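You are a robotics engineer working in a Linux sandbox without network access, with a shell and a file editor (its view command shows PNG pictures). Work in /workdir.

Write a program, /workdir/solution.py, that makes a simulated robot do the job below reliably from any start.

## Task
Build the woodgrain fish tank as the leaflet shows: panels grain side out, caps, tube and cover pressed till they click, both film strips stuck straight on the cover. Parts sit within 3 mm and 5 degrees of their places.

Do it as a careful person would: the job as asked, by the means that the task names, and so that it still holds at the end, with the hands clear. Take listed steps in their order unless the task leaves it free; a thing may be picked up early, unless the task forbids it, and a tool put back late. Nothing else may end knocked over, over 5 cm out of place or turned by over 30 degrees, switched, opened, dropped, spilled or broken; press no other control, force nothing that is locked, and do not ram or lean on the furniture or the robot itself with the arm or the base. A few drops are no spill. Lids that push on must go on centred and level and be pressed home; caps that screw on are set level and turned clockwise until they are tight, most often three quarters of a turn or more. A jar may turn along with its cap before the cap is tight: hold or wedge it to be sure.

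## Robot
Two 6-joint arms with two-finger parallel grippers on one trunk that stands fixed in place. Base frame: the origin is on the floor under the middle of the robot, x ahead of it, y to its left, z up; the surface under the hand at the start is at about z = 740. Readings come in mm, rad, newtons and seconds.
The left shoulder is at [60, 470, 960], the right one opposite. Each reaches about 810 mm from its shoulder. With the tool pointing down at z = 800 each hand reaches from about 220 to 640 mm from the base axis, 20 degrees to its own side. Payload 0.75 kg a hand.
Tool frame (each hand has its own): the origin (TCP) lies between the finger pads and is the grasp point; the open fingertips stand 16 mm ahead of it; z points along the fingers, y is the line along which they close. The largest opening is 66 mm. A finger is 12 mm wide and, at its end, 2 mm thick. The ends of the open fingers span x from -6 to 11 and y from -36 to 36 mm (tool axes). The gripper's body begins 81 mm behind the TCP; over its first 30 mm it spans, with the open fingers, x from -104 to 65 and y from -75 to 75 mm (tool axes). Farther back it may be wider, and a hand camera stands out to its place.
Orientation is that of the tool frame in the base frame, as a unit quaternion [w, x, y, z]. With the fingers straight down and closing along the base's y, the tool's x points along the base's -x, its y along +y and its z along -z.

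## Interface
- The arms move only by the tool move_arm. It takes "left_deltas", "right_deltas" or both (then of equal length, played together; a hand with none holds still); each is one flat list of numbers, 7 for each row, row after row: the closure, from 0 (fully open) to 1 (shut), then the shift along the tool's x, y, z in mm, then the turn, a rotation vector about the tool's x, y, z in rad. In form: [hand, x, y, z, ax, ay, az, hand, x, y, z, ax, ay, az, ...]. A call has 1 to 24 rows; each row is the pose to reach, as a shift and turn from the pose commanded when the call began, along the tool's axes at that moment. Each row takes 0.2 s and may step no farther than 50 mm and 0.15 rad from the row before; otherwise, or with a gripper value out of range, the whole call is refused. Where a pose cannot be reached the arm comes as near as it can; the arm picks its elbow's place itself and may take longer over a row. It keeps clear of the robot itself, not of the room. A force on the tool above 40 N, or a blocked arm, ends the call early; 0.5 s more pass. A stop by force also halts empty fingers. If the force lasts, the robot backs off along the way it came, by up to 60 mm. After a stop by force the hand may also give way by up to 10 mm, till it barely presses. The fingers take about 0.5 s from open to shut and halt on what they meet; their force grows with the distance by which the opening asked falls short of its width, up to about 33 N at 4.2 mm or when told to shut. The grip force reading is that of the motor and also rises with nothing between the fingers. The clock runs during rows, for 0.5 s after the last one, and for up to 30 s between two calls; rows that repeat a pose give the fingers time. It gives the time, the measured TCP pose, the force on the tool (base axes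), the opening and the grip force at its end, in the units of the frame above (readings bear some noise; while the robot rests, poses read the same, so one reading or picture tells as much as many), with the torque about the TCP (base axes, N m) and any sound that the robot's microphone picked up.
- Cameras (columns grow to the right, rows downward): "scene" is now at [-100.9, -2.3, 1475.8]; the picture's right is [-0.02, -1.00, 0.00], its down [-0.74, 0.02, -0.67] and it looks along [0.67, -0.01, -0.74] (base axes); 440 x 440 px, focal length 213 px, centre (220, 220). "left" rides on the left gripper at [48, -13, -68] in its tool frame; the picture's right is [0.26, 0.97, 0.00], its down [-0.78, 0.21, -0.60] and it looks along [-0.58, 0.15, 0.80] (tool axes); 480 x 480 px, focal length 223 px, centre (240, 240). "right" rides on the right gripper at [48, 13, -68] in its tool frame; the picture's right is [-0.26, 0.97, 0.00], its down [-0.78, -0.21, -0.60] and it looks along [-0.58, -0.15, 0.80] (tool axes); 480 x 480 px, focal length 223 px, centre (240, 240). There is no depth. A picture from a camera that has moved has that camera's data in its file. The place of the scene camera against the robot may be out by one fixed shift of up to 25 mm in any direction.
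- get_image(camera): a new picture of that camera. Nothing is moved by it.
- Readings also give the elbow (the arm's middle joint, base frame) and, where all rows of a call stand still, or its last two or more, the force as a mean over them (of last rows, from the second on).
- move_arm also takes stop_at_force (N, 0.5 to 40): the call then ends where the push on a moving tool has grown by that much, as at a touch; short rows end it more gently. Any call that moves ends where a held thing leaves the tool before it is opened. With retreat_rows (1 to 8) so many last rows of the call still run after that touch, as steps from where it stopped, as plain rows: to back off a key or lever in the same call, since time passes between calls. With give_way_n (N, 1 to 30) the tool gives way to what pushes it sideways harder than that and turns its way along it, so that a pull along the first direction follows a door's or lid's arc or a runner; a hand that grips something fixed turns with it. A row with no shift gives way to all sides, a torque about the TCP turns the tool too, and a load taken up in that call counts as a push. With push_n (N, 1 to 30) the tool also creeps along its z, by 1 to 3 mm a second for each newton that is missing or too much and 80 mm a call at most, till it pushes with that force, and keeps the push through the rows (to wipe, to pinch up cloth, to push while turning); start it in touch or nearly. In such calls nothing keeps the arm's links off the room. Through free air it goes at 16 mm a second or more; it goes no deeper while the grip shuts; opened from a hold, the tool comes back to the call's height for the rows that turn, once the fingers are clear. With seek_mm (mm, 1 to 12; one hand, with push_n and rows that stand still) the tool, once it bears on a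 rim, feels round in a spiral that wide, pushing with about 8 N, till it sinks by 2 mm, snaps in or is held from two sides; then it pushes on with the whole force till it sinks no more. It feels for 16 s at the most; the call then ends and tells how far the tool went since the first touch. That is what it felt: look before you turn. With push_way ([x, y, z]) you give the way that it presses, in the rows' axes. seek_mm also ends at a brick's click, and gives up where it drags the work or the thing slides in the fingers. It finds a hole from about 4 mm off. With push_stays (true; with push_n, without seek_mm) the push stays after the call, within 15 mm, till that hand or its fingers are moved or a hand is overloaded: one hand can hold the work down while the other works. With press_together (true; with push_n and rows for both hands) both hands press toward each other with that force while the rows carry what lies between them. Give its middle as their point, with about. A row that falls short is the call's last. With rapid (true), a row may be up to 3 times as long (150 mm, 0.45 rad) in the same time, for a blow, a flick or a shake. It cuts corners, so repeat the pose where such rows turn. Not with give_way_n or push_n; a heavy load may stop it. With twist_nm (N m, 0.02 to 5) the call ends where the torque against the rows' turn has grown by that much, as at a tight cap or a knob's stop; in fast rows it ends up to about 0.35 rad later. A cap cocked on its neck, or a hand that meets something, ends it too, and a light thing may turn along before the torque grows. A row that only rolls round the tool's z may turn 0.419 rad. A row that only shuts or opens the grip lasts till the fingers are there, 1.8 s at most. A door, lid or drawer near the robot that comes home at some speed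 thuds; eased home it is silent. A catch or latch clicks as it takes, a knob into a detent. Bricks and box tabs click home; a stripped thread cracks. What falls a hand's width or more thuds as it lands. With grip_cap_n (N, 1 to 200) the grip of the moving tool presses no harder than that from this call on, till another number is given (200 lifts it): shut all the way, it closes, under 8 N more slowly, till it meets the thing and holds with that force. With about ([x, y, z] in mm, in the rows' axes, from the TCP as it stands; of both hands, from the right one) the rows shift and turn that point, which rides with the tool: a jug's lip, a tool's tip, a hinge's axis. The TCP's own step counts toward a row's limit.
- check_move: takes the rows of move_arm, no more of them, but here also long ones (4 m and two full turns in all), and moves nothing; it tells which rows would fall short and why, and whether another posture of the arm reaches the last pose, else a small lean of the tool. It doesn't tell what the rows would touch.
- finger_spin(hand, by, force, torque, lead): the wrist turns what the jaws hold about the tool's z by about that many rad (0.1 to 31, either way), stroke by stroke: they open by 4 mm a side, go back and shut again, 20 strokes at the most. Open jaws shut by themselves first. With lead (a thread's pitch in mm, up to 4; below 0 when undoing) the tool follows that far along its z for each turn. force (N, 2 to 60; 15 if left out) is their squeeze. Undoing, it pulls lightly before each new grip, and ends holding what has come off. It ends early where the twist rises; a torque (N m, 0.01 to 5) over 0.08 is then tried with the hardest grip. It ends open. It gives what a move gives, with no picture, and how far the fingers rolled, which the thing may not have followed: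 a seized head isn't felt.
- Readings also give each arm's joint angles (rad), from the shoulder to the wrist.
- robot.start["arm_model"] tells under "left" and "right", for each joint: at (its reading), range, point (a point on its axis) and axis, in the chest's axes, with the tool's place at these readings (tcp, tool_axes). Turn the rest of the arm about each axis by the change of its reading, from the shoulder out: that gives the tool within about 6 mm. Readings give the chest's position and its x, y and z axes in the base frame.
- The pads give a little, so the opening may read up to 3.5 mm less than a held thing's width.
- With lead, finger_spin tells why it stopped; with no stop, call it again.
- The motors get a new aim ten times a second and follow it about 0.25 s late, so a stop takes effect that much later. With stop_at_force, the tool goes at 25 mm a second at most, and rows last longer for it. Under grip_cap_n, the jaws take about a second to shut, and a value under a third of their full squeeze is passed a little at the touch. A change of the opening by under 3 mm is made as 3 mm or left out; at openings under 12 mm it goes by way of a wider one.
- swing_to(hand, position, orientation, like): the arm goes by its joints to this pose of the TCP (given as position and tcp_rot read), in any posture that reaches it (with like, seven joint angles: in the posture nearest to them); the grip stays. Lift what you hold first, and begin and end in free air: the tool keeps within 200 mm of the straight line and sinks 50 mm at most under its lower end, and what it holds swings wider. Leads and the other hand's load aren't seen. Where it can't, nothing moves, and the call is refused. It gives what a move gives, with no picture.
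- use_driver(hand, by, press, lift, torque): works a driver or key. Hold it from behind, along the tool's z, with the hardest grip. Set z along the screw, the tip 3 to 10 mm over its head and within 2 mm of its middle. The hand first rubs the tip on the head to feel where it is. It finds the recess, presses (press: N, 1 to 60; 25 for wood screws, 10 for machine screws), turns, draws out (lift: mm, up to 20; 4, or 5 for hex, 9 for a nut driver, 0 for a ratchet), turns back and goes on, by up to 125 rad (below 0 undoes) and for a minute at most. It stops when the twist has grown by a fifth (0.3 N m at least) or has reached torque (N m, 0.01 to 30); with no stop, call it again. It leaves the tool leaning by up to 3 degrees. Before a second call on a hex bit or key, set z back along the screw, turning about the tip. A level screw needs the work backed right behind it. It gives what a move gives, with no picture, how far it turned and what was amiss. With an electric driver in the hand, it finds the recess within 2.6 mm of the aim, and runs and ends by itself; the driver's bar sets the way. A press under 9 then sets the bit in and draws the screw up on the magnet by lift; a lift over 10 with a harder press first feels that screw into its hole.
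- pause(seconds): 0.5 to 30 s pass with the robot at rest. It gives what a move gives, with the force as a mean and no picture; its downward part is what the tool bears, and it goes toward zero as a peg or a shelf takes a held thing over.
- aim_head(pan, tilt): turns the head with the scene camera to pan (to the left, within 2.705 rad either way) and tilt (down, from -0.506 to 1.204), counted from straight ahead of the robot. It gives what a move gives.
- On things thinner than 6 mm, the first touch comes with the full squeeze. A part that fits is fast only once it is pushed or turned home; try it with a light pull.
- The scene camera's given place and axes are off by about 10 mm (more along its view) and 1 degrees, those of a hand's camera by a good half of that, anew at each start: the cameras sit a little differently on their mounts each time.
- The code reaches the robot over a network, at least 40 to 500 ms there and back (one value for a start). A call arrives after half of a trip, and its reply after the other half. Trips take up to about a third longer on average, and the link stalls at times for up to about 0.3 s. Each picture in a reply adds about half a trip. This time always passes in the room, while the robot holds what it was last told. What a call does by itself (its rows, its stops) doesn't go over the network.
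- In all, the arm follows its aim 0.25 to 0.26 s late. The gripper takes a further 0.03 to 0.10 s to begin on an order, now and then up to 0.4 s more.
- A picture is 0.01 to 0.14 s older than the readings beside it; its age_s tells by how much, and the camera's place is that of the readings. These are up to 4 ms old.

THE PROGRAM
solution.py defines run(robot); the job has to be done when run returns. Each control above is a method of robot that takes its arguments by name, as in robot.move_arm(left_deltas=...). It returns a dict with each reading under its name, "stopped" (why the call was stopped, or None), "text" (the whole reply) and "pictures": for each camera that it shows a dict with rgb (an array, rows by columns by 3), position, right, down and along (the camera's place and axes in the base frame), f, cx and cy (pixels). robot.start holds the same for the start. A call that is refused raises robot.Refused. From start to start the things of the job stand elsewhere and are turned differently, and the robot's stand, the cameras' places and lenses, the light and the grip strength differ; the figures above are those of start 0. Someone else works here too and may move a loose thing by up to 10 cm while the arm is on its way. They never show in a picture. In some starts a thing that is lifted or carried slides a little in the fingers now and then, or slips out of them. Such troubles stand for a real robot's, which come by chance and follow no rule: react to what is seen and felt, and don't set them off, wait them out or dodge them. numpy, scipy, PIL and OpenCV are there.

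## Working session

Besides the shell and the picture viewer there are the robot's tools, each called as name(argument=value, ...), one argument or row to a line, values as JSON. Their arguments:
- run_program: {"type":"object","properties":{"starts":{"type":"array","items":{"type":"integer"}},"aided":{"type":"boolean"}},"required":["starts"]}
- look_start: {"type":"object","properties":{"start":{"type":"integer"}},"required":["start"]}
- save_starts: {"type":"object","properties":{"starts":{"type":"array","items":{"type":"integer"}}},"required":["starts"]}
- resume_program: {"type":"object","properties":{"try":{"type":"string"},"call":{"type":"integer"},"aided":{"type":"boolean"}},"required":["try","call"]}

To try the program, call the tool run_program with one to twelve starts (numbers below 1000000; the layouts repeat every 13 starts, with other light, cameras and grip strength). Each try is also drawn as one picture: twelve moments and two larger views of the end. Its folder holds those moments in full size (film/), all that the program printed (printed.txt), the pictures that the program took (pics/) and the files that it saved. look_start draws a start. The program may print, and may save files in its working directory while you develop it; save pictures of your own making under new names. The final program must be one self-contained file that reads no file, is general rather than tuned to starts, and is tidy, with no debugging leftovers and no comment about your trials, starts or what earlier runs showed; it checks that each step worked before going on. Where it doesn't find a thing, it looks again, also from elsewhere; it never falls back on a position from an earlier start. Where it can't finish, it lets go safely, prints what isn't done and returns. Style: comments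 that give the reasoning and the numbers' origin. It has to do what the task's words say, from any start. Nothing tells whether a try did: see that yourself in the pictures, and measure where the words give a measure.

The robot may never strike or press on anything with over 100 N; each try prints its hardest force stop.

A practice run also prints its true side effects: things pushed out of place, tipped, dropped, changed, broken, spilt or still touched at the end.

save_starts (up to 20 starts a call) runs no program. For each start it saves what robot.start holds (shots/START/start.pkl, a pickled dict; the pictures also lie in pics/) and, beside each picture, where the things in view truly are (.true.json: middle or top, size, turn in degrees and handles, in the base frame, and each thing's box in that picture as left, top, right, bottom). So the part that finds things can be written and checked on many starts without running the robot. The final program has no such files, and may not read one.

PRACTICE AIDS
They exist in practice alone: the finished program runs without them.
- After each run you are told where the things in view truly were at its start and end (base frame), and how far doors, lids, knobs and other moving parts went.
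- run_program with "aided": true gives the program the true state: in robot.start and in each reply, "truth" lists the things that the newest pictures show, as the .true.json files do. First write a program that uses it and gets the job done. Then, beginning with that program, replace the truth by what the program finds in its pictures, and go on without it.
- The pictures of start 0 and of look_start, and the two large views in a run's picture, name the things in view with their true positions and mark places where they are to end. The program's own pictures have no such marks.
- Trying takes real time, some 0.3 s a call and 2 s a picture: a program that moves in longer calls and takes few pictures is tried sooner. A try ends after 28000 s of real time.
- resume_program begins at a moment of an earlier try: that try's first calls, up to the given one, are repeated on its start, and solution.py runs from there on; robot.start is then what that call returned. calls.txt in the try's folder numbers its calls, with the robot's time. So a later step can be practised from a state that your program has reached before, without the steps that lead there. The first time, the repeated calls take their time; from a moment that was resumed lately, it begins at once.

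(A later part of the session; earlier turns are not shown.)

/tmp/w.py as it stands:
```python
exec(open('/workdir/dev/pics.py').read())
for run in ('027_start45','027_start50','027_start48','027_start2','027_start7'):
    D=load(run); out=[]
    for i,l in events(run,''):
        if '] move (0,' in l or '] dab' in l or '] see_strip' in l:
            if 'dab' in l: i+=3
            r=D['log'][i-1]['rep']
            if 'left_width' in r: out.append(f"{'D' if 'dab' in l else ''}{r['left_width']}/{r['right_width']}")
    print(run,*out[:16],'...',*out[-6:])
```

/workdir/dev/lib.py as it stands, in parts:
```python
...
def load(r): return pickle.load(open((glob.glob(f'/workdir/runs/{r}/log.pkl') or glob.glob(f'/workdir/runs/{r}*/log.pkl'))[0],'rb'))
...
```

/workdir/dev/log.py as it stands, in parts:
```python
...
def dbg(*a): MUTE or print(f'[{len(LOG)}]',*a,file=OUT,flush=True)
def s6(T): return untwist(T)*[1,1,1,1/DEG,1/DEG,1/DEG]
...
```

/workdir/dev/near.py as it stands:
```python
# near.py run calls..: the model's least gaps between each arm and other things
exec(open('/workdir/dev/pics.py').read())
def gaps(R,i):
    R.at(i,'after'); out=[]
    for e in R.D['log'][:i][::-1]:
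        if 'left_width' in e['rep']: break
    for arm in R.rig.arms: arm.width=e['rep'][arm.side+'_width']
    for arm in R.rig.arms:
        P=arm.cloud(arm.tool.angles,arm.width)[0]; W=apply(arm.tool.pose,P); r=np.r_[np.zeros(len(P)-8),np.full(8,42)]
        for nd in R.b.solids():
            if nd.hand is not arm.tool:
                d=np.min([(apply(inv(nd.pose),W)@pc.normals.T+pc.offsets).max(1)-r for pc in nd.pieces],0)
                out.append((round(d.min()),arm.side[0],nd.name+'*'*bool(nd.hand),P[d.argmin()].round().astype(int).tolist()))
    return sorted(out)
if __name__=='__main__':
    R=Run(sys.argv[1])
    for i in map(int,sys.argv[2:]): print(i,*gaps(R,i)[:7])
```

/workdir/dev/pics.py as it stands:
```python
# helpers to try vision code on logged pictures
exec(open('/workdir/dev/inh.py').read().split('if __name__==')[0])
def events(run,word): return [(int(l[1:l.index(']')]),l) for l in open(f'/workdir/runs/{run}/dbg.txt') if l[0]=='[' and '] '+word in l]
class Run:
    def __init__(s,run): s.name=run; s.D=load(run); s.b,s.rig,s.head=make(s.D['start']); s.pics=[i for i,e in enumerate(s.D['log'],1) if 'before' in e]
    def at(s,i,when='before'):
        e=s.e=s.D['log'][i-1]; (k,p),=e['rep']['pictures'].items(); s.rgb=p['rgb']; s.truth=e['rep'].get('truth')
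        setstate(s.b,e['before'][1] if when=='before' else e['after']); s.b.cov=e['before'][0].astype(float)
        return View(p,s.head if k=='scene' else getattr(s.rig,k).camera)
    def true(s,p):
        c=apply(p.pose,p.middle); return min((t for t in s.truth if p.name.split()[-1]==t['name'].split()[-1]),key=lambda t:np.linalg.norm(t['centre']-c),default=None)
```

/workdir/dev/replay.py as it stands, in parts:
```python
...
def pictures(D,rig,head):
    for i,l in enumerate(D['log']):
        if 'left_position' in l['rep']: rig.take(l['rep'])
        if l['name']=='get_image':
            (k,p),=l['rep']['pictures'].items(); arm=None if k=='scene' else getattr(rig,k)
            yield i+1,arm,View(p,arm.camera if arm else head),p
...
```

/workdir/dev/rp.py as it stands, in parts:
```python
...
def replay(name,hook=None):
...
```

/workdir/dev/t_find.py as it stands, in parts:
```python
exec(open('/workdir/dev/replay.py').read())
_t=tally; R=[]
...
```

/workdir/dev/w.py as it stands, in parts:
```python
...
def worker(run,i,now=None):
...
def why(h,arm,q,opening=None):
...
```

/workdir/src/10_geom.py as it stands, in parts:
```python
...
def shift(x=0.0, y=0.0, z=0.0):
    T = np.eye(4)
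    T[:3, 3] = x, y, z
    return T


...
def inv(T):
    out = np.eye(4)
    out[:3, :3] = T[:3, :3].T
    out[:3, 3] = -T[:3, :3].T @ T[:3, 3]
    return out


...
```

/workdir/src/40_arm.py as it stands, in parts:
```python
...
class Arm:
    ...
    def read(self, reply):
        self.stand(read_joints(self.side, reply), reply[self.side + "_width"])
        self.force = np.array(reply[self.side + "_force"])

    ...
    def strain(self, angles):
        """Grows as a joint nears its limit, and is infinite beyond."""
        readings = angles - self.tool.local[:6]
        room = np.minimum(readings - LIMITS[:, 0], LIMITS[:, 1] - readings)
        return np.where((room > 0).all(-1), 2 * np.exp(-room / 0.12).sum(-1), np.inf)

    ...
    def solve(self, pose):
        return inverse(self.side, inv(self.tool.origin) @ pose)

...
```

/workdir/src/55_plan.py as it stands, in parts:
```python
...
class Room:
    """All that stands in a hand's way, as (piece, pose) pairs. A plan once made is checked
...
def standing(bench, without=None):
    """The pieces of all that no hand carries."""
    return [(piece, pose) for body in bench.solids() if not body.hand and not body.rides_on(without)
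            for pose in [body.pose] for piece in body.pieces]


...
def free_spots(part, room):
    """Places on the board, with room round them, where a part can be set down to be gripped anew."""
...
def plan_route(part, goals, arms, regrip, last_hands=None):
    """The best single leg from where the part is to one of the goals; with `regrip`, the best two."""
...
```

```bash
cd /workdir && cat /tmp/g1.txt; for r in 150 153; do n=$(grep -n "===== .*advance" runs/042_start$r/dbg.txt | tail -1 | cut -d: -f1); tail -n +$n runs/042_start$r/dbg.txt | grep -v "plan_route tube  $" | head -52 | cut -c1-170; echo; done
```

```text
[421] ===== 13 advance tube clock None
[421] plan_route tube right 2.2 at [-2.  6.  6.] dir [ 0.2  0.6 -0.8] to [518.  42. 893.] 
[421] pick tube right
[425]   look r 0.97/530
[430] clasp True width 14.4 off [ 0.   0.  -0.   0.   0.1  0. ] 
[430] OFFSET
[432]   look r 0.93/404 finger* 0.70/23 tube* 0.77/93
[432] plan_route tube right 1.0 at [-2. -1.  6.] dir [ 0.2  0.6 -0.8] to [518.  42. 893.] 
[432] insert right
[435]   look r 0.98/344 tube* 0.91/35
[437]   look l 0.87/440 tube* 0.70/20
[439]   look r 0.97/349 tube* 0.75/32
[440]   look l 0.86/397 finger* 0.50/12 tube* 0.94/18
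[443]   look l 0.87/394 finger* 0.31/13 tube* 1.00/18
[443] height 13.5 at [ 0.1  1.4 13.4  0.1 -0.4  0.3] +-3.0 
[445] push 3 tip [516.2  52.2 903.2] force [ 5.   3.6 11.3] 
[446] push 8 tip [516.1  52.1 903.1] force [ 6.   6.  14.1] 
[447] push 12 tip [516.   51.9 903.2] force [ 1.8  3.  14.8] 
[448] push 16 tip [515.5  51.6 903. ] force [ 8.4  7.6 18.5] 
[449] push 20 tip [515.4  51.3 902.9] force [ 9.7  8.6 20.8] 
[450] push 24 tip [515.2  51.1 902.9] force [ 4.   5.1 22.2] 
[451] push 28 tip [514.9  50.8 902.9] force [11.9 12.1 27.6] 
[452]   look l 0.84/383 finger* 0.25/12 tube* 0.90/10 cap 0.69/13
[452] height 6.9 at [-1.2  0.6  6.7  0.  -1.1  0.6] +-3.9 
[454]   look r 0.94/327 tube* 0.74/38
[455]   look l 0.89/421 tube* 0.77/22
[458]   look l 0.83/381 finger* 0.25/12 tube* 1.00/14
[458] height 9.0 at [-1.1  1.2  8.9  0.   0.3 -0.1] +-4.3 
[460] push 3 tip [515.4  50.8 903.2] force [-1.4 -1.  10.4] 
[461] push 8 tip [515.3  50.8 903.3] force [ 1.6  3.  14.1] 
[462] push 12 tip [515.2  50.6 903.3] force [-1.1  1.6 12.9] 
[463] push 16 tip [515.1  50.5 903.3] force [ 2.9  4.2 17.7] 
[464] push 20 tip [514.8  50.4 903.1] force [ 1.3  3.4 20.1] 
[465] push 24 tip [514.7  50.2 903. ] force [ 1.7  2.4 23.5] 
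[466] push 28 tip [514.6  50.1 902.9] force [ 5.   5.5 28.3] 
[467]   look l 0.83/386 finger* 0.25/12 short panel 0.64/97 tube* 1.00/11
[467] height 6.4 at [-1.1  0.8  6.   0.3 -0.6  0.4] +-4.9 
[469]   look r 0.95/324 tube* 0.80/35
[470]   look l 0.83/414 finger* 0.69/13 short panel 0.63/97 tube* 0.75/20
[473]   look l 0.82/387 finger* 0.68/25 finger* 0.13/15 tube* 1.00/16 cap 0.69/13
[473] height 9.1 at [-0.8  1.7  8.8  0.3  0.1 -0.3] +-4.8 
[475] push 3 tip [515.2  51.4 903.4] force [3.5 3.9 9.5] 
[476] push 8 tip [514.9  51.1 903.4] force [ 3.8  4.9 10.6] 
[477] push 12 tip [514.5  50.9 903.2] force [ 3.5  5.2 14. ] 
[478] push 16 tip [514.3  50.7 903.2] force [ 5.3  6.4 16.8] 
[479] push 20 tip [514.2  50.5 903.1] force [ 3.7  7.  20.2] 2s
[480] push 24 tip [514.1  50.4 903.1] force [ 2.2  4.1 23.9] 2s
[481] push 28 tip [514.   50.  903.1] force [ 8.6 10.1 27.9] 2s
[482]   look l 0.81/374 finger* 0.11/9 short panel 0.57/97 tube* 1.00/10
[482] height 6.3 at [-1.1  1.6  6.1 -0.  -1.2  0.5] +-5.3 
[482] TROUBLE the tube won't go home
[484] plan_route tube right 0.7 at [-2. -1.  6.] dir [ 0.2  0.7 -0.7] to [517.  41. 894.] 

[444] ===== 13 advance tube clock None
[444] plan_route tube right 1.5 at [0. 6. 4.] dir [ 0.   0.7 -0.7] to [507.  33. 894.] 
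[444] pick tube right
[451]   look r 0.94/466
[455] clasp True width 14.4 off [-1.2  0.   0.7  0.  -0.3  0. ] 
[455] OFFSET
[457]   look r 0.86/345 tube* 0.62/76
[457] plan_route tube right 0.9 at [-0. -0.  6.] dir [-0.   0.7 -0.7] to [507.  33. 894.] 
[457] insert right
[460]   look r 0.95/329 cover 0.67/36 tube* 0.97/64
[462]   look l 0.84/567 finger* 0.50/12 long panel 0.48/101 tube* 0.67/24
[464]   look r 0.95/333 tube* 0.88/24
[465]   look l 0.88/558 finger* 0.67/15 long panel 0.53/93 tube* 1.00/14
[467]   look l 0.88/559 long panel 0.59/85 tube* 1.00/14
[467] height 17.3 at [ 0.2  2.9 17.3 -0.  -0.4  0.4] +-2.2 
[469]   look r 0.97/330 tube* 0.85/20
[470]   look l 0.90/550 long panel 0.59/86 tube* 1.00/16
[473]   look l 0.89/557 long panel 0.53/80 tube* 0.86/14
[473] height 14.1 at [-1.8  2.8 13.  -0.9 -0.2  0.4] +-2.4 
[475] push 3 tip [506.1  43.8 904.2] force [2.8 2.2 6.9] 2s
[476] push 8 tip [506.   43.7 904.2] force [ 0.3  0.1 11.4] 
[477] push 12 tip [506.   43.6 904.2] force [ 2.2  2.5 15.4] 
[478] push 16 tip [505.6  43.4 904. ] force [ 8.8  9.3 18.1] 
[479] push 20 tip [505.5  43.3 903.9] force [ 4.6  4.2 21.8] 
[480] push 24 tip [505.4  43.1 903.9] force [ 9.   8.9 23.7] 
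[481] push 28 tip [505.4  43.  904.2] force [ 5.   4.7 26.5] 
[482]   look l 0.88/537 long panel 0.48/65 tube* 0.87/15 cap 0.64/14
[482] height 11.0 at [-1.1  3.   7.9 -2.6  0.1 -0. ] +-2.6 
[484]   look r 0.93/326 plinth 0.56/9 tube* 1.00/24
[485]   look l 0.89/509 finger* 0.56/18 long panel 0.50/46 tube* 1.00/16 cap 0.57/14 cap 0.62/8
[488]   look l 0.88/513 long panel 0.50/44 tube* 0.88/16 cap 0.33/15
[488] height 11.7 at [-1.6  0.6  8.8 -2.4  0.3  0.1] +-2.7 
[490] push 3 tip [505.3  41.  904.7] force [-0.7 -0.3  6.7] 
[491] push 8 tip [505.2  40.9 904.7] force [ 4.2  3.5 12.2] 
[492] push 12 tip [505.3  40.9 904.7] force [ 5.5  4.2 15.4] 
[493] push 16 tip [505.1  40.7 904.7] force [ 4.1  3.1 18.2] 
[494] push 20 tip [505.1  40.6 904.7] force [ 7.3  6.6 19.8] 2s
[495] push 24 tip [505.   40.4 904.5] force [10.1  9.  23.5] 2s
[496] push 28 tip [504.8  40.2 903.9] force [10.7  9.5 25.8] 2s
[497]   look l 0.90/518 long panel 0.40/47 tube* 0.93/15 cap 0.64/14 cap 0.67/9
[497] height 11.2 at [-0.3  1.5  8.1 -2.7 -0.1  0.3] +-2.9 
[497] TROUBLE the tube won't go home
[499] plan_route tube  5s
[499] best_station [ 26.3 -18.5  -1.5] -> [ 26.3 -18.5  -1.5] 
[499] shift_plinth [ 26.3 -18.5  -1.5] 
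[499] plan_route tube  5s
[499] put_aside right
[499] TROUBLE no place to set down the tube
[499] plan_route tube  5s
[499] best_station [ 26.3 -18.5  -1.5] -> [ 26.3 -18.5  -1.5] 
[499] shift_plinth [ 26.3 -18.5  -1.5] 
[499] plan_route tube  5s
```

```bash
cd /workdir && cat > /tmp/t.py <<'EOF'
exec(open('/workdir/dev/w.py').read())
for run,i in (('042_start153',499),('042_start150',534)):
    h=worker(run,i); a=h.rig.right; p=a.held; print(run,p.name,s6(inv(p.local)), a.grasp.opening)
    spots=[pose for spot in free_spots(p,Room(standing(h.bench))) for pose in spot]; print(len(spots))
    for fall in (0,8,16):
        T=shift(z=fall)@np.array(spots)@inv(p.local)
        st=np.maximum(a.strain(a.solve(T)),a.strain(a.solve(shift(z=p.rise)@T))); ok=np.flatnonzero(np.isfinite(st)); print(fall,len(ok))
        for k in ok[np.argsort(st[ok])][:4]: print('  ',s6(inv(h.bench.board.pose)@spots[k]),st[k],why(h,a,a.solve(T[k]),a.grasp.opening))
    r=plan_route(p,shift(z=4)@spots,[a],False); print(r and r[0].cost)
EOF
python /tmp/t.py; sed -n 1,228p src/40_arm.py
```

```text
042_start153 tube [ -0.   -0.6   1.8 -88.1 -88.9 -54.2] 27
394
0 71
   [  80. -360.    8.   -0.   -0.  -30.] 0.08829304435432413 [(-26.0, 'table', [-104, 10, -120]), (-3.0, 'cover', [-30, -75, -81]), (0.0, 'board', 'held')]
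   [-120. -160.    8.    0.    0.  -90.] 0.09258645920997226 [(-60.7, 'platform', [-104, -42, -152]), (-0.0, 'board', 'held'), (3.3, 'board', [0, -14, 14])]
   [  80. -320.    8.   -0.   -0.  -30.] 0.09396704140302839 [(-26.0, 'table', [-104, 10, -120]), (-16.4, 'cover', [-30, -75, -81]), (-9.5, 'board', [-66, -42, -100])]
   [ -80. -160.    8.    0.    0.  -90.] 0.09688811578523665 [(-48.3, 'platform', [0, 0, -200]), (-0.0, 'board', 'held'), (3.3, 'board', [0, -14, 14])]
8 74
   [  80. -360.    8.   -0.   -0.  -30.] 0.07452403443928549 [(-26.2, 'table', [-104, 42, -100]), (-3.0, 'cover', [-30, -75, -81]), (7.3, 'board', [-66, -42, -100])]
   [-120. -160.    8.    0.    0.  -90.] 0.07879829336948278 [(-60.7, 'platform', [-104, -42, -152]), (8.0, 'board', 'held'), (11.3, 'board', [0, -14, 14])]
   [  80. -320.    8.   -0.   -0.  -30.] 0.07990557735332261 [(-26.2, 'table', [-104, 42, -100]), (-10.1, 'board', [-75, -42, -100]), (-8.4, 'cover', [-30, -75, -81])]
   [ -80. -160.    8.    0.    0.  -90.] 0.08147573792859497 [(-40.3, 'platform', [0, 0, -200]), (5.2, 'table', [-70, 23, -100]), (8.0, 'board', 'held')]
16 75
   [  80. -360.    8.   -0.   -0.  -30.] 0.06344178506643641 [(-18.8, 'table', [-104, -42, -100]), (-0.4, 'cover', [-30, -75, -81]), (7.3, 'board', [-66, -42, -100])]
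   [-120. -160.    8.    0.    0.  -90.] 0.06765299891307189 [(-60.7, 'platform', [-104, -42, -152]), (16.0, 'board', 'held'), (19.3, 'board', [0, -14, 14])]
   [  80. -320.    8.   -0.   -0.  -30.] 0.06862897063582288 [(-18.8, 'table', [-104, -42, -100]), (-10.3, 'board', [-85, -42, -100]), (-5.6, 'cover', [-46, -42, -100])]
   [ -80. -160.    8.    0.    0.  -90.] 0.06895720057464867 [(-32.3, 'platform', [0, 0, -200]), (8.2, 'table', [-75, -42, -100]), (12.0, 'film strip', [-30, -62, -81])]
[]
042_start150 tube [  -0.8   -0.7    2.6  -87.2 -101.4  -65.9] 27
386
0 73
   [-120. -160.    8.    0.    0.   30.] 0.06980731587566032 [(-25.9, 'table', [-104, -10, -100]), (-20.0, 'cover', [-87, 5, -152]), (-10.1, 'board', [-104, 10, -139])]
   [-120. -160.    8.   -0.   -0.  -60.] 0.07042097648604785 [(-52.3, 'platform', [-104, -42, -152]), (-0.0, 'board', 'held'), (0.1, 'board', [0, -14, 14])]
   [  80. -360.    8.   -0.   -0.  -30.] 0.07130361561446467 [(-25.9, 'table', [-104, -10, -100]), (-13.6, 'cover', [-10, -75, -81]), (-1.9, 'board', [-23, -42, -45])]
   [  80. -360.    8.    0.    0.  -90.] 0.07371668270894159 [(-25.9, 'table', [-104, -10, -100]), (-18.5, 'cover', [-53, -14, -100]), (-10.1, 'board', [-104, 10, -139])]
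8 75
   [-120. -160.    8.    0.    0.   30.] 0.058232326787603816 [(-26.0, 'table', [-104, -42, -100]), (-17.7, 'cover', [-85, 42, -113]), (-10.3, 'board', [-104, -21, -139])]
   [  80. -360.    8.   -0.   -0.  -30.] 0.06272210452456718 [(-26.0, 'table', [-104, -42, -100]), (-6.6, 'cover', [-20, -75, -87]), (6.1, 'board', [-23, -42, -45])]
   [-120. -160.    8.   -0.   -0.  -60.] 0.06623548995153736 [(-52.3, 'platform', [-104, -42, -152]), (8.0, 'board', 'held'), (8.1, 'board', [0, -14, 14])]
   [  80. -360.    8.    0.    0.  -90.] 0.06657788800704924 [(-26.0, 'table', [-104, -42, -100]), (-16.6, 'cover', [-46, -42, -100]), (-10.3, 'board', [-104, -21, -139])]
16 76
   [-120. -160.    8.    0.    0.   30.] 0.0488090083765724 [(-19.5, 'cover', [-104, 5, -152]), (-18.0, 'table', [-104, -42, -100]), (-9.9, 'board', [-85, -42, -100])]
   [  80. -360.    8.   -0.   -0.  -30.] 0.05602408288581946 [(-18.0, 'table', [-104, -42, -100]), (-5.4, 'cover', [-30, -75, -81]), (8.2, 'board', [-66, -42, -100])]
   [-120. -160.    8.    0.    0.  -90.] 0.05963075428407517 [(-58.6, 'platform', [-104, -42, -152]), (14.1, 'board', [-23, -42, -45]), (16.0, 'board', 'held')]
   [  40. -360.    8.    0.    0.    0.] 0.0610082639962216 [(-18.0, 'table', [-104, -42, -100]), (-1.5, 'cover', [-3, -35, -37]), (14.1, 'board', [-23, -42, -45])]
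[]
# ----------------------------------------------------------------------------
# Moving the arms. Paths are lists of true joint angles; the errors of the
# readings and the joints' friction are added on the way to the command.
# ----------------------------------------------------------------------------

class Trouble(Exception):
    """A step went wrong in a way that a new look and a new plan may mend."""


def require(condition, complaint):
    if not condition:
        raise Trouble(complaint)


class Friction:
    """A joint stops short of its command by a bias (its load) plus half its dead band,
    signed by the way it came. A filter per joint learns both as the arm moves."""

    # Command less reading, in rad, for a stretched arm; the shoulder's shrinks with its load.
    TYPICAL = np.array([[0, 2.5], [-25, 21], [-5, 4], [0, 2], [-2.5, 2], [0, 2]]) * 1e-3
    SCATTER = 0.0025

    def __init__(self):
        self.state = self.TYPICAL.copy()
        self.drift = np.array([np.diag([0.002, 0.08 * half]) ** 2 for half in self.TYPICAL[:, 1]])
        self.cov = 9 * self.drift

    @staticmethod
    def load(q):
        lever = UPPER_ARM[2] * np.sin(q[1]) + UPPER_ARM[0] * np.cos(q[1]) + FOREARM * np.sin(q[1] + q[2])
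        return np.array([1, 0.25 + lever / 700, 1, 1, 1, 1])

    def lag(self, q, way=0):
        return (self.state[:, 0] + way * self.state[:, 1]) * self.load(q)

    def learn(self, q, lag, way, travel):
        self.cov += self.drift * min(travel + 0.03, 1.0)
        for j in np.flatnonzero(way):
            h = np.array([1, way[j]]) * self.load(q)[j]
            gain = self.cov[j] @ h / (h @ self.cov[j] @ h + self.SCATTER ** 2)
            self.state[j] += gain * (lag[j] - h @ self.state[j])
            self.cov[j] -= np.outer(gain, h @ self.cov[j])


OPEN, ROW_TIME = 66.0, 0.2
# The joints' ranges less a margin, cut short where the elbow or the wrist would come straight.
LIMITS = np.array([[-1.0, 2.0], [-1.0, 1.2], [0.45, 2.7], [-2.9, 2.9], [0.25, 2.12], [-2.97, 2.97]])
STIFFNESS = np.array([100, 350, 350, 60, 115, 30])  # N m / rad: read torque against command less reading
PARK = np.array([-0.35, -0.3, 1.9, 0, 1.54, 0])  # high up at the side, out of the scene camera's way


@functools.lru_cache(None)
def hand_points(side, opening):
    """Points all over a hand, and the room that each needs: none at the fingertips, 6 mm at the palm."""
    # Behind its pad a finger looks set back, but it bumps into things as if it were flat.
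    fingers = [skin(finger_shape(sign)[:2], 4) * [1, depth, 1] + [0, sign * opening / 2, 0] for sign in (1, -1) for depth in (0, 1)]
    roots = [skin(finger_shape(sign)[2:], 10) + [0, sign * opening / 2, 0] for sign in (1, -1)]
    points = np.vstack([*fingers, *roots, skin(palm_shape(side), 13)])
    points = points[np.unique(points // 2, axis=0, return_index=True)[1]]
    return points, np.minimum(0.08 * (14 - points[:, 2]), 6)


class Arm:
    def __init__(self, world, side):
        self.side, self.tool, self.friction = side, Tool(world, side), Friction()
        # The mount as the task gives it: 15 degrees round the tool, leaning in by 36.7 degrees.
        mount = turn(2, -15 * DEG * SIDE[side]) @ shift(49.2, 0, -68) @ turn(1, -36.7 * DEG) @ turn(2, 90 * DEG)
        self.camera = Node(world, side, self.tool, mount)
        self.camera.doubt([4, 4, 5, 0.5, 0.5, 0.5])
        self.fingers = [Fixture(world, "finger", self.tool, pieces=finger_shape(sign)) for sign in (1, -1)]
        self.limbs = [*self.fingers, Fixture(world, "palm", self.tool, pieces=palm_shape(side)),
                      Fixture(world, "forearm", self.tool, pieces=forearm_shape())]
        self.aim, self.opening, self.width, self.force = None, OPEN, OPEN, np.zeros(3)
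        self.held = self.grasp = None
        self.adrift = True  # the commanded pose, from which rows count, isn't known exactly

    def limb_frames(self, angles, opening):
        forearm = shift(z=-HAND) @ turn(2, SIDE[self.side] * angles[5]) @ turn(1, -angles[4])
        return [shift(y=opening / 2), shift(y=-opening / 2), np.eye(4), forearm]

    def stand(self, joints, width):
        self.tool.moved_to(joints)
        self.width = width
        for limb, frame in zip(self.limbs, self.limb_frames(joints, width)):
            limb.local = frame

    def read(self, reply):
        self.stand(read_joints(self.side, reply), reply[self.side + "_width"])
        self.force = np.array(reply[self.side + "_force"])

    def feels(self, grasp):
        """Whether the shut fingers stand at the grasp's width; the pads give by up to 3.5 mm."""
        return max(grasp.width - 4.5, 0.3) < self.width < grasp.width + 2.5

    def pieces(self, angles, opening):
        pose = self.pose_at(angles)
        return [(piece, pose @ frame) for limb, frame in zip(self.limbs, self.limb_frames(angles, opening))
                for piece in limb.pieces]

    def cloud(self, angles, opening):
        """The hand and forearm as points with margins, in the tool's frame."""
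        points, margins = hand_points(self.side, round(opening))
        bone = apply(self.limb_frames(angles, opening)[3], np.outer(np.linspace(0, -FOREARM, 8), EZ))
        return np.vstack([points, bone]), np.r_[margins, np.full(len(bone), 50)]

    def strain(self, angles):
        """Grows as a joint nears its limit, and is infinite beyond."""
        readings = angles - self.tool.local[:6]
        room = np.minimum(readings - LIMITS[:, 0], LIMITS[:, 1] - readings)
        return np.where((room > 0).all(-1), 2 * np.exp(-room / 0.12).sum(-1), np.inf)

    def eased(self, angles):
        return np.clip(angles, *(LIMITS + [0.05, -0.05]).T + self.tool.local[:6])

    def solve(self, pose):
        return inverse(self.side, inv(self.tool.origin) @ pose)

    def pose_at(self, angles):
        return self.tool.origin @ forward(self.side, angles)

    def line(self, *goals, steps=0):
        """The path of straight moves through these poses, each in so many steps or as many as it needs."""
        poses = []
        for start, goal in zip((self.tool.pose, *goals), goals):
            way = untwist(inv(start) @ goal)
            count = steps or int(max(np.linalg.norm(way[:3]) / 8, np.linalg.norm(way[3:]) / 0.08)) + 1
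            poses += [start @ twist(way * (i + 1) / count) for i in range(count)]
        return list(self.solve(np.array(poses)))

    def reading_for(self, angles):
        return angles - self.tool.basis(angles - self.tool.local[:6]) @ self.tool.local

    def pushing(self, pose, force):
        """The command that bends the joints' springs so far that the hand, held at the pose, exerts the force."""
        q = self.reading_for(self.solve(pose))
        torques = force @ jacobian(self.side, q, apply(forward(self.side, q), TIP))[:3] / 1000
        return q + self.friction.lag(q, np.clip(torques / 0.2, -1, 1)) + torques / STIFFNESS

    def rows(self, commands):
        origin = inv(forward(self.side, self.aim))
        return [float(value) for q in commands
                for value in (1 - self.opening / OPEN, *untwist(origin @ forward(self.side, q)))]


def strides(side, path):
    """The length of each step of a path. A radian of the hand's turn, or of any joint's,
    counts as 340 mm, as the limits for a row (50 mm, 0.15 rad) have it."""
    poses = [forward(side, q) for q in path]
    steps = np.array([untwist(inv(a) @ b) for a, b in zip(poses, poses[1:])])
    turns = np.maximum(np.linalg.norm(steps[:, 3:], axis=1), np.abs(np.diff(path, axis=0)).max(1))
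    return np.maximum(np.linalg.norm(steps[:, :3], axis=1), 340 * turns) + 1e-6


def resample(path, places, ticks):
    return np.stack([np.interp(ticks, places, column) for column in path.T], 1)


class Rig:
    """The robot's two arms."""

    def __init__(self, robot, world):
        self.robot, self.clicks = robot, 0
        self.arms = self.left, self.right = [Arm(world, side) for side in SIDE]
        self.take(robot.start)

    def other(self, arm):
        return self.right if arm is self.left else self.left

    def take(self, reply):
        for arm in self.arms:
            arm.read(reply)
        self.clicks += bool(re.search("heard:.*(snap|click)", reply["text"]))
        return reply

    def swing(self, arm, angles):
        """The one move to an absolute pose; after it the commanded pose is known."""
        pose = forward(arm.side, angles)
        self.take(self.robot.swing_to(hand=arm.side, position=pose[:3, 3].tolist(),
                                      orientation=np.roll(Rotation.from_matrix(pose[:3, :3]).as_quat(), 1).tolist(),
                                      like=np.insert(angles, 2, 0).tolist()))
        arm.aim, arm.adrift = angles, False

    def command(self, tracks, **options):
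        """Plays equally long lists of commanded joint angles, with rows put in where a step
        is too long for one. Tells whether they ran to their end."""
        tracks = {arm: np.array([arm.aim, *track]) for arm, track in tracks.items()}
        splits = np.max([strides(arm.side, track) for arm, track in tracks.items()], 0) // 47 + 1
        ticks = np.concatenate([i + np.arange(1, n + 1) / n for i, n in enumerate(splits)])
        for first in range(0, len(ticks), 24):
            batch = {arm: resample(track, np.arange(len(track)), ticks[first:first + 24]) for arm, track in tracks.items()}
            rows = {arm.side + "_deltas": arm.rows(track) for arm, track in batch.items()}
            reply = self.take(self.robot.move_arm(**rows, **options))
            cut_short = reply["stopped"] or "out of reach" in reply["text"]
            for arm, track in batch.items():
                arm.aim, arm.adrift = (arm.tool.joints, True) if cut_short else (track[-1], arm.adrift)
            if cut_short:
                return False
        return True

    def follow(self, paths, speed=210.0, free=True, **options):
        """Moves arms along their paths, point by point together (mm/s). `free` says that they touch nothing.

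        The last command is held for two rows while the joints catch up, and then put in the
        middle of the dead band, where they stay put instead of creeping on."""
        paths = {arm: np.array([arm.tool.angles, *path]) for arm, path in paths.items()}
        places = np.r_[0, np.cumsum(np.max([strides(arm.side, path) for arm, path in paths.items()], 0))]
        count = int(places[-1] / (ROW_TIME * speed)) + 1
        tracks, wanted = {}, {}
        for arm, path in paths.items():
            angles = resample(path, places, np.linspace(0, places[-1], count + 1))
            wanted[arm] = np.array([arm.reading_for(q) for q in angles])
            ways = np.clip(np.diff(wanted[arm], axis=0) * count / 0.001, -1, 1)
            track = [q + arm.friction.lag(q, way) for q, way in zip(wanted[arm][1:], ways)]
            tracks[arm] = track + [track[-1]] * 2 + [wanted[arm][-1] + arm.friction.lag(wanted[arm][-1])]
        done = self.command(tracks, **options)
        if done and free:
            for arm, q in wanted.items():
                way = np.sign(q[-1] - q[-2]) * (np.abs(q[-1] - q[-2]) * count > Friction.SCATTER)
                arm.friction.learn(q[-1], tracks[arm][-2] - arm.tool.joints, way, np.abs(q[-1] - q[0]).max())
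        return done

    def grip(self, openings, **options):
        if any(arm.opening != opening for arm, opening in openings.items()):
            for arm, opening in openings.items():
                arm.opening = opening
            self.command({arm: [arm.aim] * 4 for arm in openings}, **options)
```

```bash
cd /workdir && cat > /tmp/t.py <<'EOF'
exec(open('/workdir/dev/replay.py').read())
for run in ('042_start155','042_start150','042_start153','042_start151','042_start154'):
    D=load(run); L=open(f'/workdir/runs/{run}/dbg.txt').read().split('\n')
    a=[int(l[1:l.index(']')]) for l in L if '=====' in l and 'advance tube' in l][0]; b=([int(l[1:l.index(']')]) for l in L if '=====' in l and 'advance cover' in l] or [len(D['log'])])[0]
    last=None; print(run,a,b)
    for i in range(a,b):
        T=D['log'][i]['rep'].get('truth')
        if D['log'][i]['name']!='get_image' or not T: continue
        g=lambda n:next((t for t in T if t['name'].split()[-1]==n),None)
        h,t,u=g('hood'),g('tank'),g('tube')
        if h and t and u:
            s=(tuple(np.subtract(h['centre'],t['centre']).round().astype(int).tolist()),h['tilt'],tuple(np.subtract(u['centre'],h['centre']).round().astype(int).tolist()),u['tilt'])
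            if s!=last and abs(s[2][2])<16 and abs(s[2][1])<30: print('  ',i+1,s,h['yaw'])
            last=s
EOF
python /tmp/t.py | cut -c1-90; grep -h -A14 "insert right\|insert left" runs/037_start1{05,06,07,08,09,10,11,13,15,16,17}/dbg.txt | grep -A8 "tube\*" | grep height | cut -c1-80
```

```text
042_start155 403 535
   448 ((0, 1, 70), 0, (35, 5, 14), 9) -94.0
   522 ((0, 0, 70), 0, (35, 7, 13), 10) -94.0
   529 ((-2, 8, 75), 0, (35, -2, 4), 2) -93.0
   535 ((1, 7, 73), 1, (35, -2, 4), 2) -93.0
042_start150 421 534
   452 ((0, 0, 70), 0, (34, -4, 14), 19) -89.0
   467 ((-1, 0, 70), 0, (34, -4, 14), 19) -89.0
   482 ((0, 0, 70), 0, (33, -3, 14), 19) -89.0
   502 ((0, -1, 70), 0, (34, -3, 14), 20) -89.0
   517 ((0, 0, 70), 0, (34, -3, 14), 18) -89.0
   532 ((0, -1, 70), 0, (33, -2, 14), 19) -89.0
042_start153 444 499
   482 ((0, -1, 70), 0, (34, -5, 14), 9) -92.0
   488 ((-1, -1, 70), 0, (34, -6, 15), 8) -91.0
   497 ((-1, -1, 70), 0, (35, -6, 14), 9) -91.0
042_start151 419 600
   457 ((0, 0, 70), 0, (35, 7, 14), 10) -90.0
   509 ((0, 0, 70), 0, (34, 12, 14), 20) -89.0
   541 ((0, 1, 70), 0, (34, 4, 14), 18) -89.0
   556 ((0, 1, 70), 0, (34, 3, 14), 18) -89.0
   593 ((0, 0, 70), 0, (34, 1, 13), 24) -89.0
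   600 ((-1, 1, 70), 0, (35, 1, 5), 22) -89.0
042_start154 465 537
   496 ((0, -1, 70), 0, (34, 6, 14), 9) -91.0
   529 ((0, 0, 70), 0, (35, -2, 13), 11) -93.0
   537 ((0, -1, 70), 0, (35, -2, 5), 11) -93.0
[389] height 7.1 at [-0.   0.8  6.4  0.6  0.1 -0.4] +-2.1 
[364] height 8.6 at [ 0.8  0.8  8.3 -0.2  0.1  0.1] +-2.2 
[393] height 10.5 at [-1.5  1.5  8.9  1.3  0.1  0.4] +-2.1 
[369] height 8.8 at [-1.7  2.   8.   0.7  0.1  0. ] +-2.4 
[395] height 9.2 at [ 0.3  0.9  9.  -0.1  0.2  0.2] +-2.1 
[425] height 9.5 at [ 0.2  2.   8.6 -0.7  0.2 -0.3] +-2.2 
[375] height 8.6 at [-0.5  0.8  8.4 -0.1  0.   0.2] +-2.9 
[375] height 11.2 at [-0.1  1.2 10.7  0.3 -0.2  0.2] +-1.5 
[388] height 2.0 at [-0.1  0.1  1.4 -0.4  0.5 -0. ] +-2.5 
[439] height 11.1 at [ 0.2  2.4 10.   0.9 -0.1 -0.2] +-2.1 
[355] height 11.1 at [ 0.2  2.5 10.8  0.3 -0.3  0.1] +-2.4 
```

```bash
cd /workdir && cat exp/tubeoff.py; awk -F'[][]' '$2>=419 && $2<=600' runs/042_start151/dbg.txt | grep -v "\] push\|plan_route tube  $" | cut -c1-150
```

```text
# the tube is believed 7 mm off lengthwise after the first pick
_cl4=Builder.clasp; OFF=[]
def cl4(s,arm,part,grasp):
    r=_cl4(s,arm,part,grasp)
    if r and part is s.bench.tube and not OFF:
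        OFF.append(1); part.local=part.local@shift(y=7 if int(s.first['left_position'][2]*10)%2 else -7); dbg('OFFSET')
    return r
Builder.clasp=cl4
[419]   look l 0.95/533
[419] SEATED [ 0.9 -0.5  0.4 -0.1 -0.1 -0.2]
[419] checkpoint
[419] ===== 13 advance tube clock None
[419] plan_route tube right 3.9 at [-1.  6.  5.] dir [ 0.2  0.7 -0.7] to [548.  35. 894.] 
[419] pick tube right
[423]   look r 0.94/557
[427] clasp True width 14.4 off [-0.6  0.  -0.3 -0.  -0.   0. ] 
[427] OFFSET
[429]   look r 0.84/413 tube* 0.61/110
[429] plan_route tube right 2.5 at [-1. 14.  5.] dir [ 0.2  0.7 -0.7] to [548.  35. 894.] 
[429] insert right
[432]   look r 0.99/341 tube* 0.96/51
[434]   look l 0.94/479 tube* 0.62/24
[436]   look r 0.99/358 tube* 0.94/54
[437]   look l 0.94/462 plinth 0.65/49 tube* 0.77/13
[441]   look l 0.96/464 tube* 1.00/12
[441] height 21.1 at [ 0.7  2.3 20.   0.8 -1.1 -0.4] +-2.8 
[443]   look r 0.95/344 tube* 0.98/61
[444]   look l 0.94/463 plinth 0.60/47 tube* 1.00/10
[448]   look l 0.94/446 finger* 0.64/11 plinth 0.57/46 tube* 1.00/9
[448] height 15.4 at [ 0.2  0.8 14.   1.2 -0.2 -0.9] +-3.0 
[457]   look l 0.95/449 finger* 0.45/11 plinth 0.64/45 tube* 0.90/10
[457] height 13.6 at [-0.4 -0.1 11.6  1.6 -0.7 -1.3] +-3.9 
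[459]   look r 0.93/331 tube* 0.91/47
[460]   look l 0.89/471 hood 0.68/62 long panel 0.60/43 tube* 1.00/9
[460] TROUBLE the tube has turned in the fingers
[461] plan_route tube  4s
[461] best_station [ 25.  -15.2   0.5] -> [ 25.  -15.2   0.5] 
[461] shift_plinth [ 25.  -15.2   0.5] 
[461] plan_route tube  4s
[461] put_aside right
[461] plan_route tube right 0.6 at [-1. 14.  4.] dir [ 0.2  0.7 -0.7] to [ 567. -310.  758.] 
[461] set_down right
[463]   look r 0.95/302 tube* 0.88/99
[470]   look r 0.93/347
[470] plan_route tube right 6.6 at [  0. -19.  11.] dir [ 0.   0.8 -0.6] to [548.  36. 894.] 
[470] pick tube right
[474]   look r 0.93/309
[478] clasp True width 14.6 off [-0.7  0.   0.3  0.   0.   0. ] 
[480]   look r 0.94/185 tube* 0.63/19
[480] plan_route tube right 4.4 at [ -0. -19.  10.] dir [-0.   0.8 -0.6] to [548.  36. 894.] 
[480] insert right
[482]   look r 0.98/272 tube* 0.29/7
[484]   look l 0.88/460 finger* 0.38/29 tube* 0.86/37
[486]   look r 0.96/174 tube* 0.44/9
[487]   look l 0.86/425 finger* 0.57/28 tube* 0.77/30 cap 0.62/13
[487] TROUBLE the tube has turned in the fingers
[488] plan_route tube right 0.4 at [ -0. -18.   9.] dir [-0.   0.7 -0.7] to [380. -80. 950.] + left 1.7 at [-2. 37.  8.] dir [ 0.2 -0.4 -0.9] to [547.
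[488] hand_over
[492]   look l 0.87/435 finger* 0.44/39 finger* 0.62/13 tube* 0.66/79
[495] clasp True width 14.4 off [ 0.8  0.  -0.4  0.   0.1 -0. ] 
[498] plan_route tube left 0.8 at [-2. 38.  7.] dir [ 0.2 -0.4 -0.9] to [548.  36. 893.] 
[498] insert left
[501]   look l 0.98/408 tube* 0.92/64
[504]   look r 0.96/309 tube* 0.94/48
[506]   look l 0.71/322 hood 0.46/153 tube* 0.96/52
[507]   look r 0.97/236 tube* 1.00/2
[509]   look r 0.97/223 tube* 0.97/30
[509] height 20.0 at [ 0.2  3.   6.8 11.1  0.   3. ] +-4.8 
[511]   look l 0.96/394 tube* 0.98/55
[512]   look r 0.98/271 finger* 0.62/16 tube* 1.00/28
[514]   look r 0.98/250 tube* 0.93/30
[514] height 16.5 at [-0.9  1.1 10.3  5.2 -0.   1.1] +-4.9 
[516]   look l 0.96/427 tube* 0.92/60
[517]   look r 0.95/312 finger* 0.53/17 tube* 0.96/49
[520]   look r 0.96/254 tube* 1.00/27
[520] height 16.2 at [-0.   1.5 11.7  3.8 -0.2  0.9] +-5.0 
[520] TROUBLE the tube won't go home
[522] plan_route tube left 2.3 at [-3. 40. 10.] dir [ 0.2 -0.7 -0.7] to [548.  37. 894.] 
[522] insert left
[524]   look l 0.95/425 tube* 0.95/20
[526]   look r 0.94/414 finger* 0.48/27 tube* 1.00/33
[528]   look l 0.95/469 tube* 0.84/55
[529]   look r 0.96/385 finger* 0.55/22 tube* 1.00/19
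[532]   look r 0.95/384 finger* 0.32/19 tube* 1.00/17
[532] height 14.4 at [-0.4  1.3 12.4  1.7 -0.3  0.3] +-5.4 
[541]   look r 0.95/375 finger* 0.56/16 tube* 0.94/18
[541] height 12.3 at [ 0.1 -0.8  8.8  2.8 -1.7 -0.4] +-5.5 
[543]   look l 0.92/431 tube* 0.65/46
[544]   look r 0.93/370 finger* 0.33/21 finger* 0.63/19 tube* 1.00/17
[547]   look r 0.94/380 finger* 0.33/18 tube* 1.00/17
[547] height 13.3 at [ 0.4  2.2 12.1  1.  -0.2  0. ] +-5.2 
[556]   look r 0.95/373 finger* 0.46/13 tube* 1.00/17
[556] height 11.5 at [-0.6 -0.1  8.7  2.1 -2.1 -0.3] +-5.4 
[558]   look l 0.94/401 tube* 0.66/41
[559]   look r 0.93/363 finger* 0.29/17 finger* 0.63/19 tube* 1.00/16
[559] TROUBLE the tube has turned in the fingers
[561] plan_route tube left 0.8 at [-3. 38.  8.] dir [ 0.2 -0.9 -0.4] to [380. -80. 950.] + right 1.4 at [ -3. -17.  12.] dir [ 0.2  0.7 -0.7] to [548.
[561] put_aside left
[561] plan_route tube left 2.5 at [-3. 38.  8.] dir [ 0.2 -0.9 -0.4] to [527. 411. 763.] 
[561] set_down left
[563]   look l 0.92/417 tube* 0.84/74
[564]   >> stopped in row 4 (left hand): the force on the tool passed its limit at 40 N (the readings are from after the stop); the commanded pose is 
[564] TROUBLE stopped on the way
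[565] plan_route tube left 0.8 at [-2. 38.  7.] dir [ 0.1 -0.9 -0.4] to [380. -80. 950.] + right 1.4 at [ -3. -17.  12.] dir [ 0.2  0.7 -0.7] to [548.
[565] put_aside left
[565] plan_route tube left 2.4 at [-2. 38.  7.] dir [ 0.1 -0.9 -0.4] to [527. 411. 775.] 
[565] set_down left
[567]   look l 0.91/468 tube* 0.81/75
[574]   look l 0.89/494
[574] plan_route tube left 0.7 at [0. 9. 4.] dir [ 0.  -0.7 -0.7] to [547.  37. 894.] 
[574] pick tube left
[577]   look l 0.93/409
[582] clasp True width 14.6 off [0.1 0.  1.7 0.  0.2 0. ] 
[584]   look l 0.91/319 tube* 0.85/134
[584] plan_route tube left 0.4 at [ 0. 10.  5.] dir [-0.  -0.7 -0.7] to [547.  37. 894.] 
[584] insert left
[586]   look l 0.98/447 tube* 0.86/35
[588]   look r 0.93/476 tube* 0.89/9 cap 0.68/22
[590]   look l 0.97/478 tube* 0.87/30
[591]   look r 0.96/489 tube* 0.80/10
[593]   look r 0.94/466 tube* 0.29/7
[593] height 9.1 at [-1.3  1.3  8.1 -0.8 -0.   0.3] +-2.4 
[596]   >> None | heard: snap
[600]   look r 0.93/447 hood 0.38/21
[600] SEATED [0. 0. 0. 0. 0. 0.]
[600] checkpoint
[600] ===== 14 advance cover clock None
[600] plan_route cover right 3.2 at [  0. -39.  11.] dir [ 0.   0.7 -0.7] to [543.  37. 883.] 
[600] pick cover right
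```

```bash
cd /workdir && cat dev/slips.py && timeout 500 python dev/slips.py 03 04 2>&1 | cut -c1-200 | tail -40
```

```text
import sys,glob,re,collections
picks=collections.Counter()
for f in [f for a in sys.argv[1:] for f in sorted(glob.glob(f'/workdir/runs/{a}*/dbg.txt'))]:
    out=[];plan=act=cl='';n=0
    for l in open(f):
        w=re.sub(r' +',' ',l).split()
        if len(w)<2 or l[0]!='[': continue
        if w[1]=='plan_route' and len(w)>5: plan=re.sub(r' +',' ',l).split('plan_route ')[1].split(' to ')[0]
        if w[1] in('pick','insert','set_down','hand_over','press_home','slide','put_aside'): act=w[1]
        if w[1]=='pick': picks[w[-2]]+=1; n+=1
        if w[1]=='clasp': cl=w[4]
        if 'left the tool' in l and act!='press_home': out.append(f'{w[0]} pick#{n} {act} {plan} w{cl} row{w[5]}')
    if out: print(f.split('/')[-2],*out,sep='\n    ')
print(picks)
030_start53
    [383] pick#0   w row12
032_start55
    [430] pick#11 pick cap right 0.4 at [-3. -2. 19.] dir [ 0.3 0.2 -0.9] w14.5 row8
032_start57
    [303] pick#9 pick cap right 1.6 at [-14. -5. 4.] dir [0.9 0.3 0.4] w14.8 row2
032_start65
    [469] pick#12 pick cover right 0.4 at [ 0. -5. 18.] dir [ 0. 0.6 -0.8] w55.0 row6
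033_start57
    [631] pick#18 insert cover right 0.5 at [ 0. -5. 18.] dir [-0. 0.6 -0.8] w55.0 row24
033_start61
    [443] pick#13 insert cover right 0.5 at [ 0. -21. 18.] dir [-0. 0.7 -0.7] w54.9 row5
034_start57
    [356] pick#14 pick cap right 0.8 at [-14. 0. 12.] dir [ 0.9 0. -0.5] w13.3 row6
    [404] pick#16 pick cap right 1.2 at [-13. 5. 12.] dir [ 0.8 -0.3 -0.5] w13.3 row3
034_start79
    [373] pick#10 pick hood right 1.9 at [-36. 0. 28.] dir [ 0.7 0. -0.7] w43.2 row5
035_start94
    [478] pick#13 pick cover right 2.2 at [ 0. -36. 17.] dir [ 0. 0.7 -0.7] w55.1 row7
    [501] pick#14 insert cover right 3.2 at [ -0. -51. 17.] dir [ 0. 0.7 -0.7] w55.2 row8
037_start112
    [62] pick#1 pick long panel left 3.7 at [ 0. -46. 38.] dir [ 0. 0.6 -0.8] w2.7 row8
037_start113
    [391] pick#12 pick cover right 1.5 at [ 0. -24. 12.] dir [ 0. 0.6 -0.8] w55.1 row5
040_start122
    [51] pick#1 pick long panel left 2.3 at [ 0. -26. 36.] dir [ 0. 0.1 -1. ] w3.0 row7
041_start147
    [117] pick#3 pick long panel left 3.1 at [ 13. -54. 20.] dir [-1. -0.1 0. ] w38.9 row8
042_start151
    [342] pick#9 pick tank left 0.2 at [-58. 7. 107.] dir [ 0. -0.4 -0.9] w2.8 row5
Counter({'panel': 330, 'cap': 302, 'hood': 72, 'tube': 70, 'cover': 70, 'tank': 64})
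```

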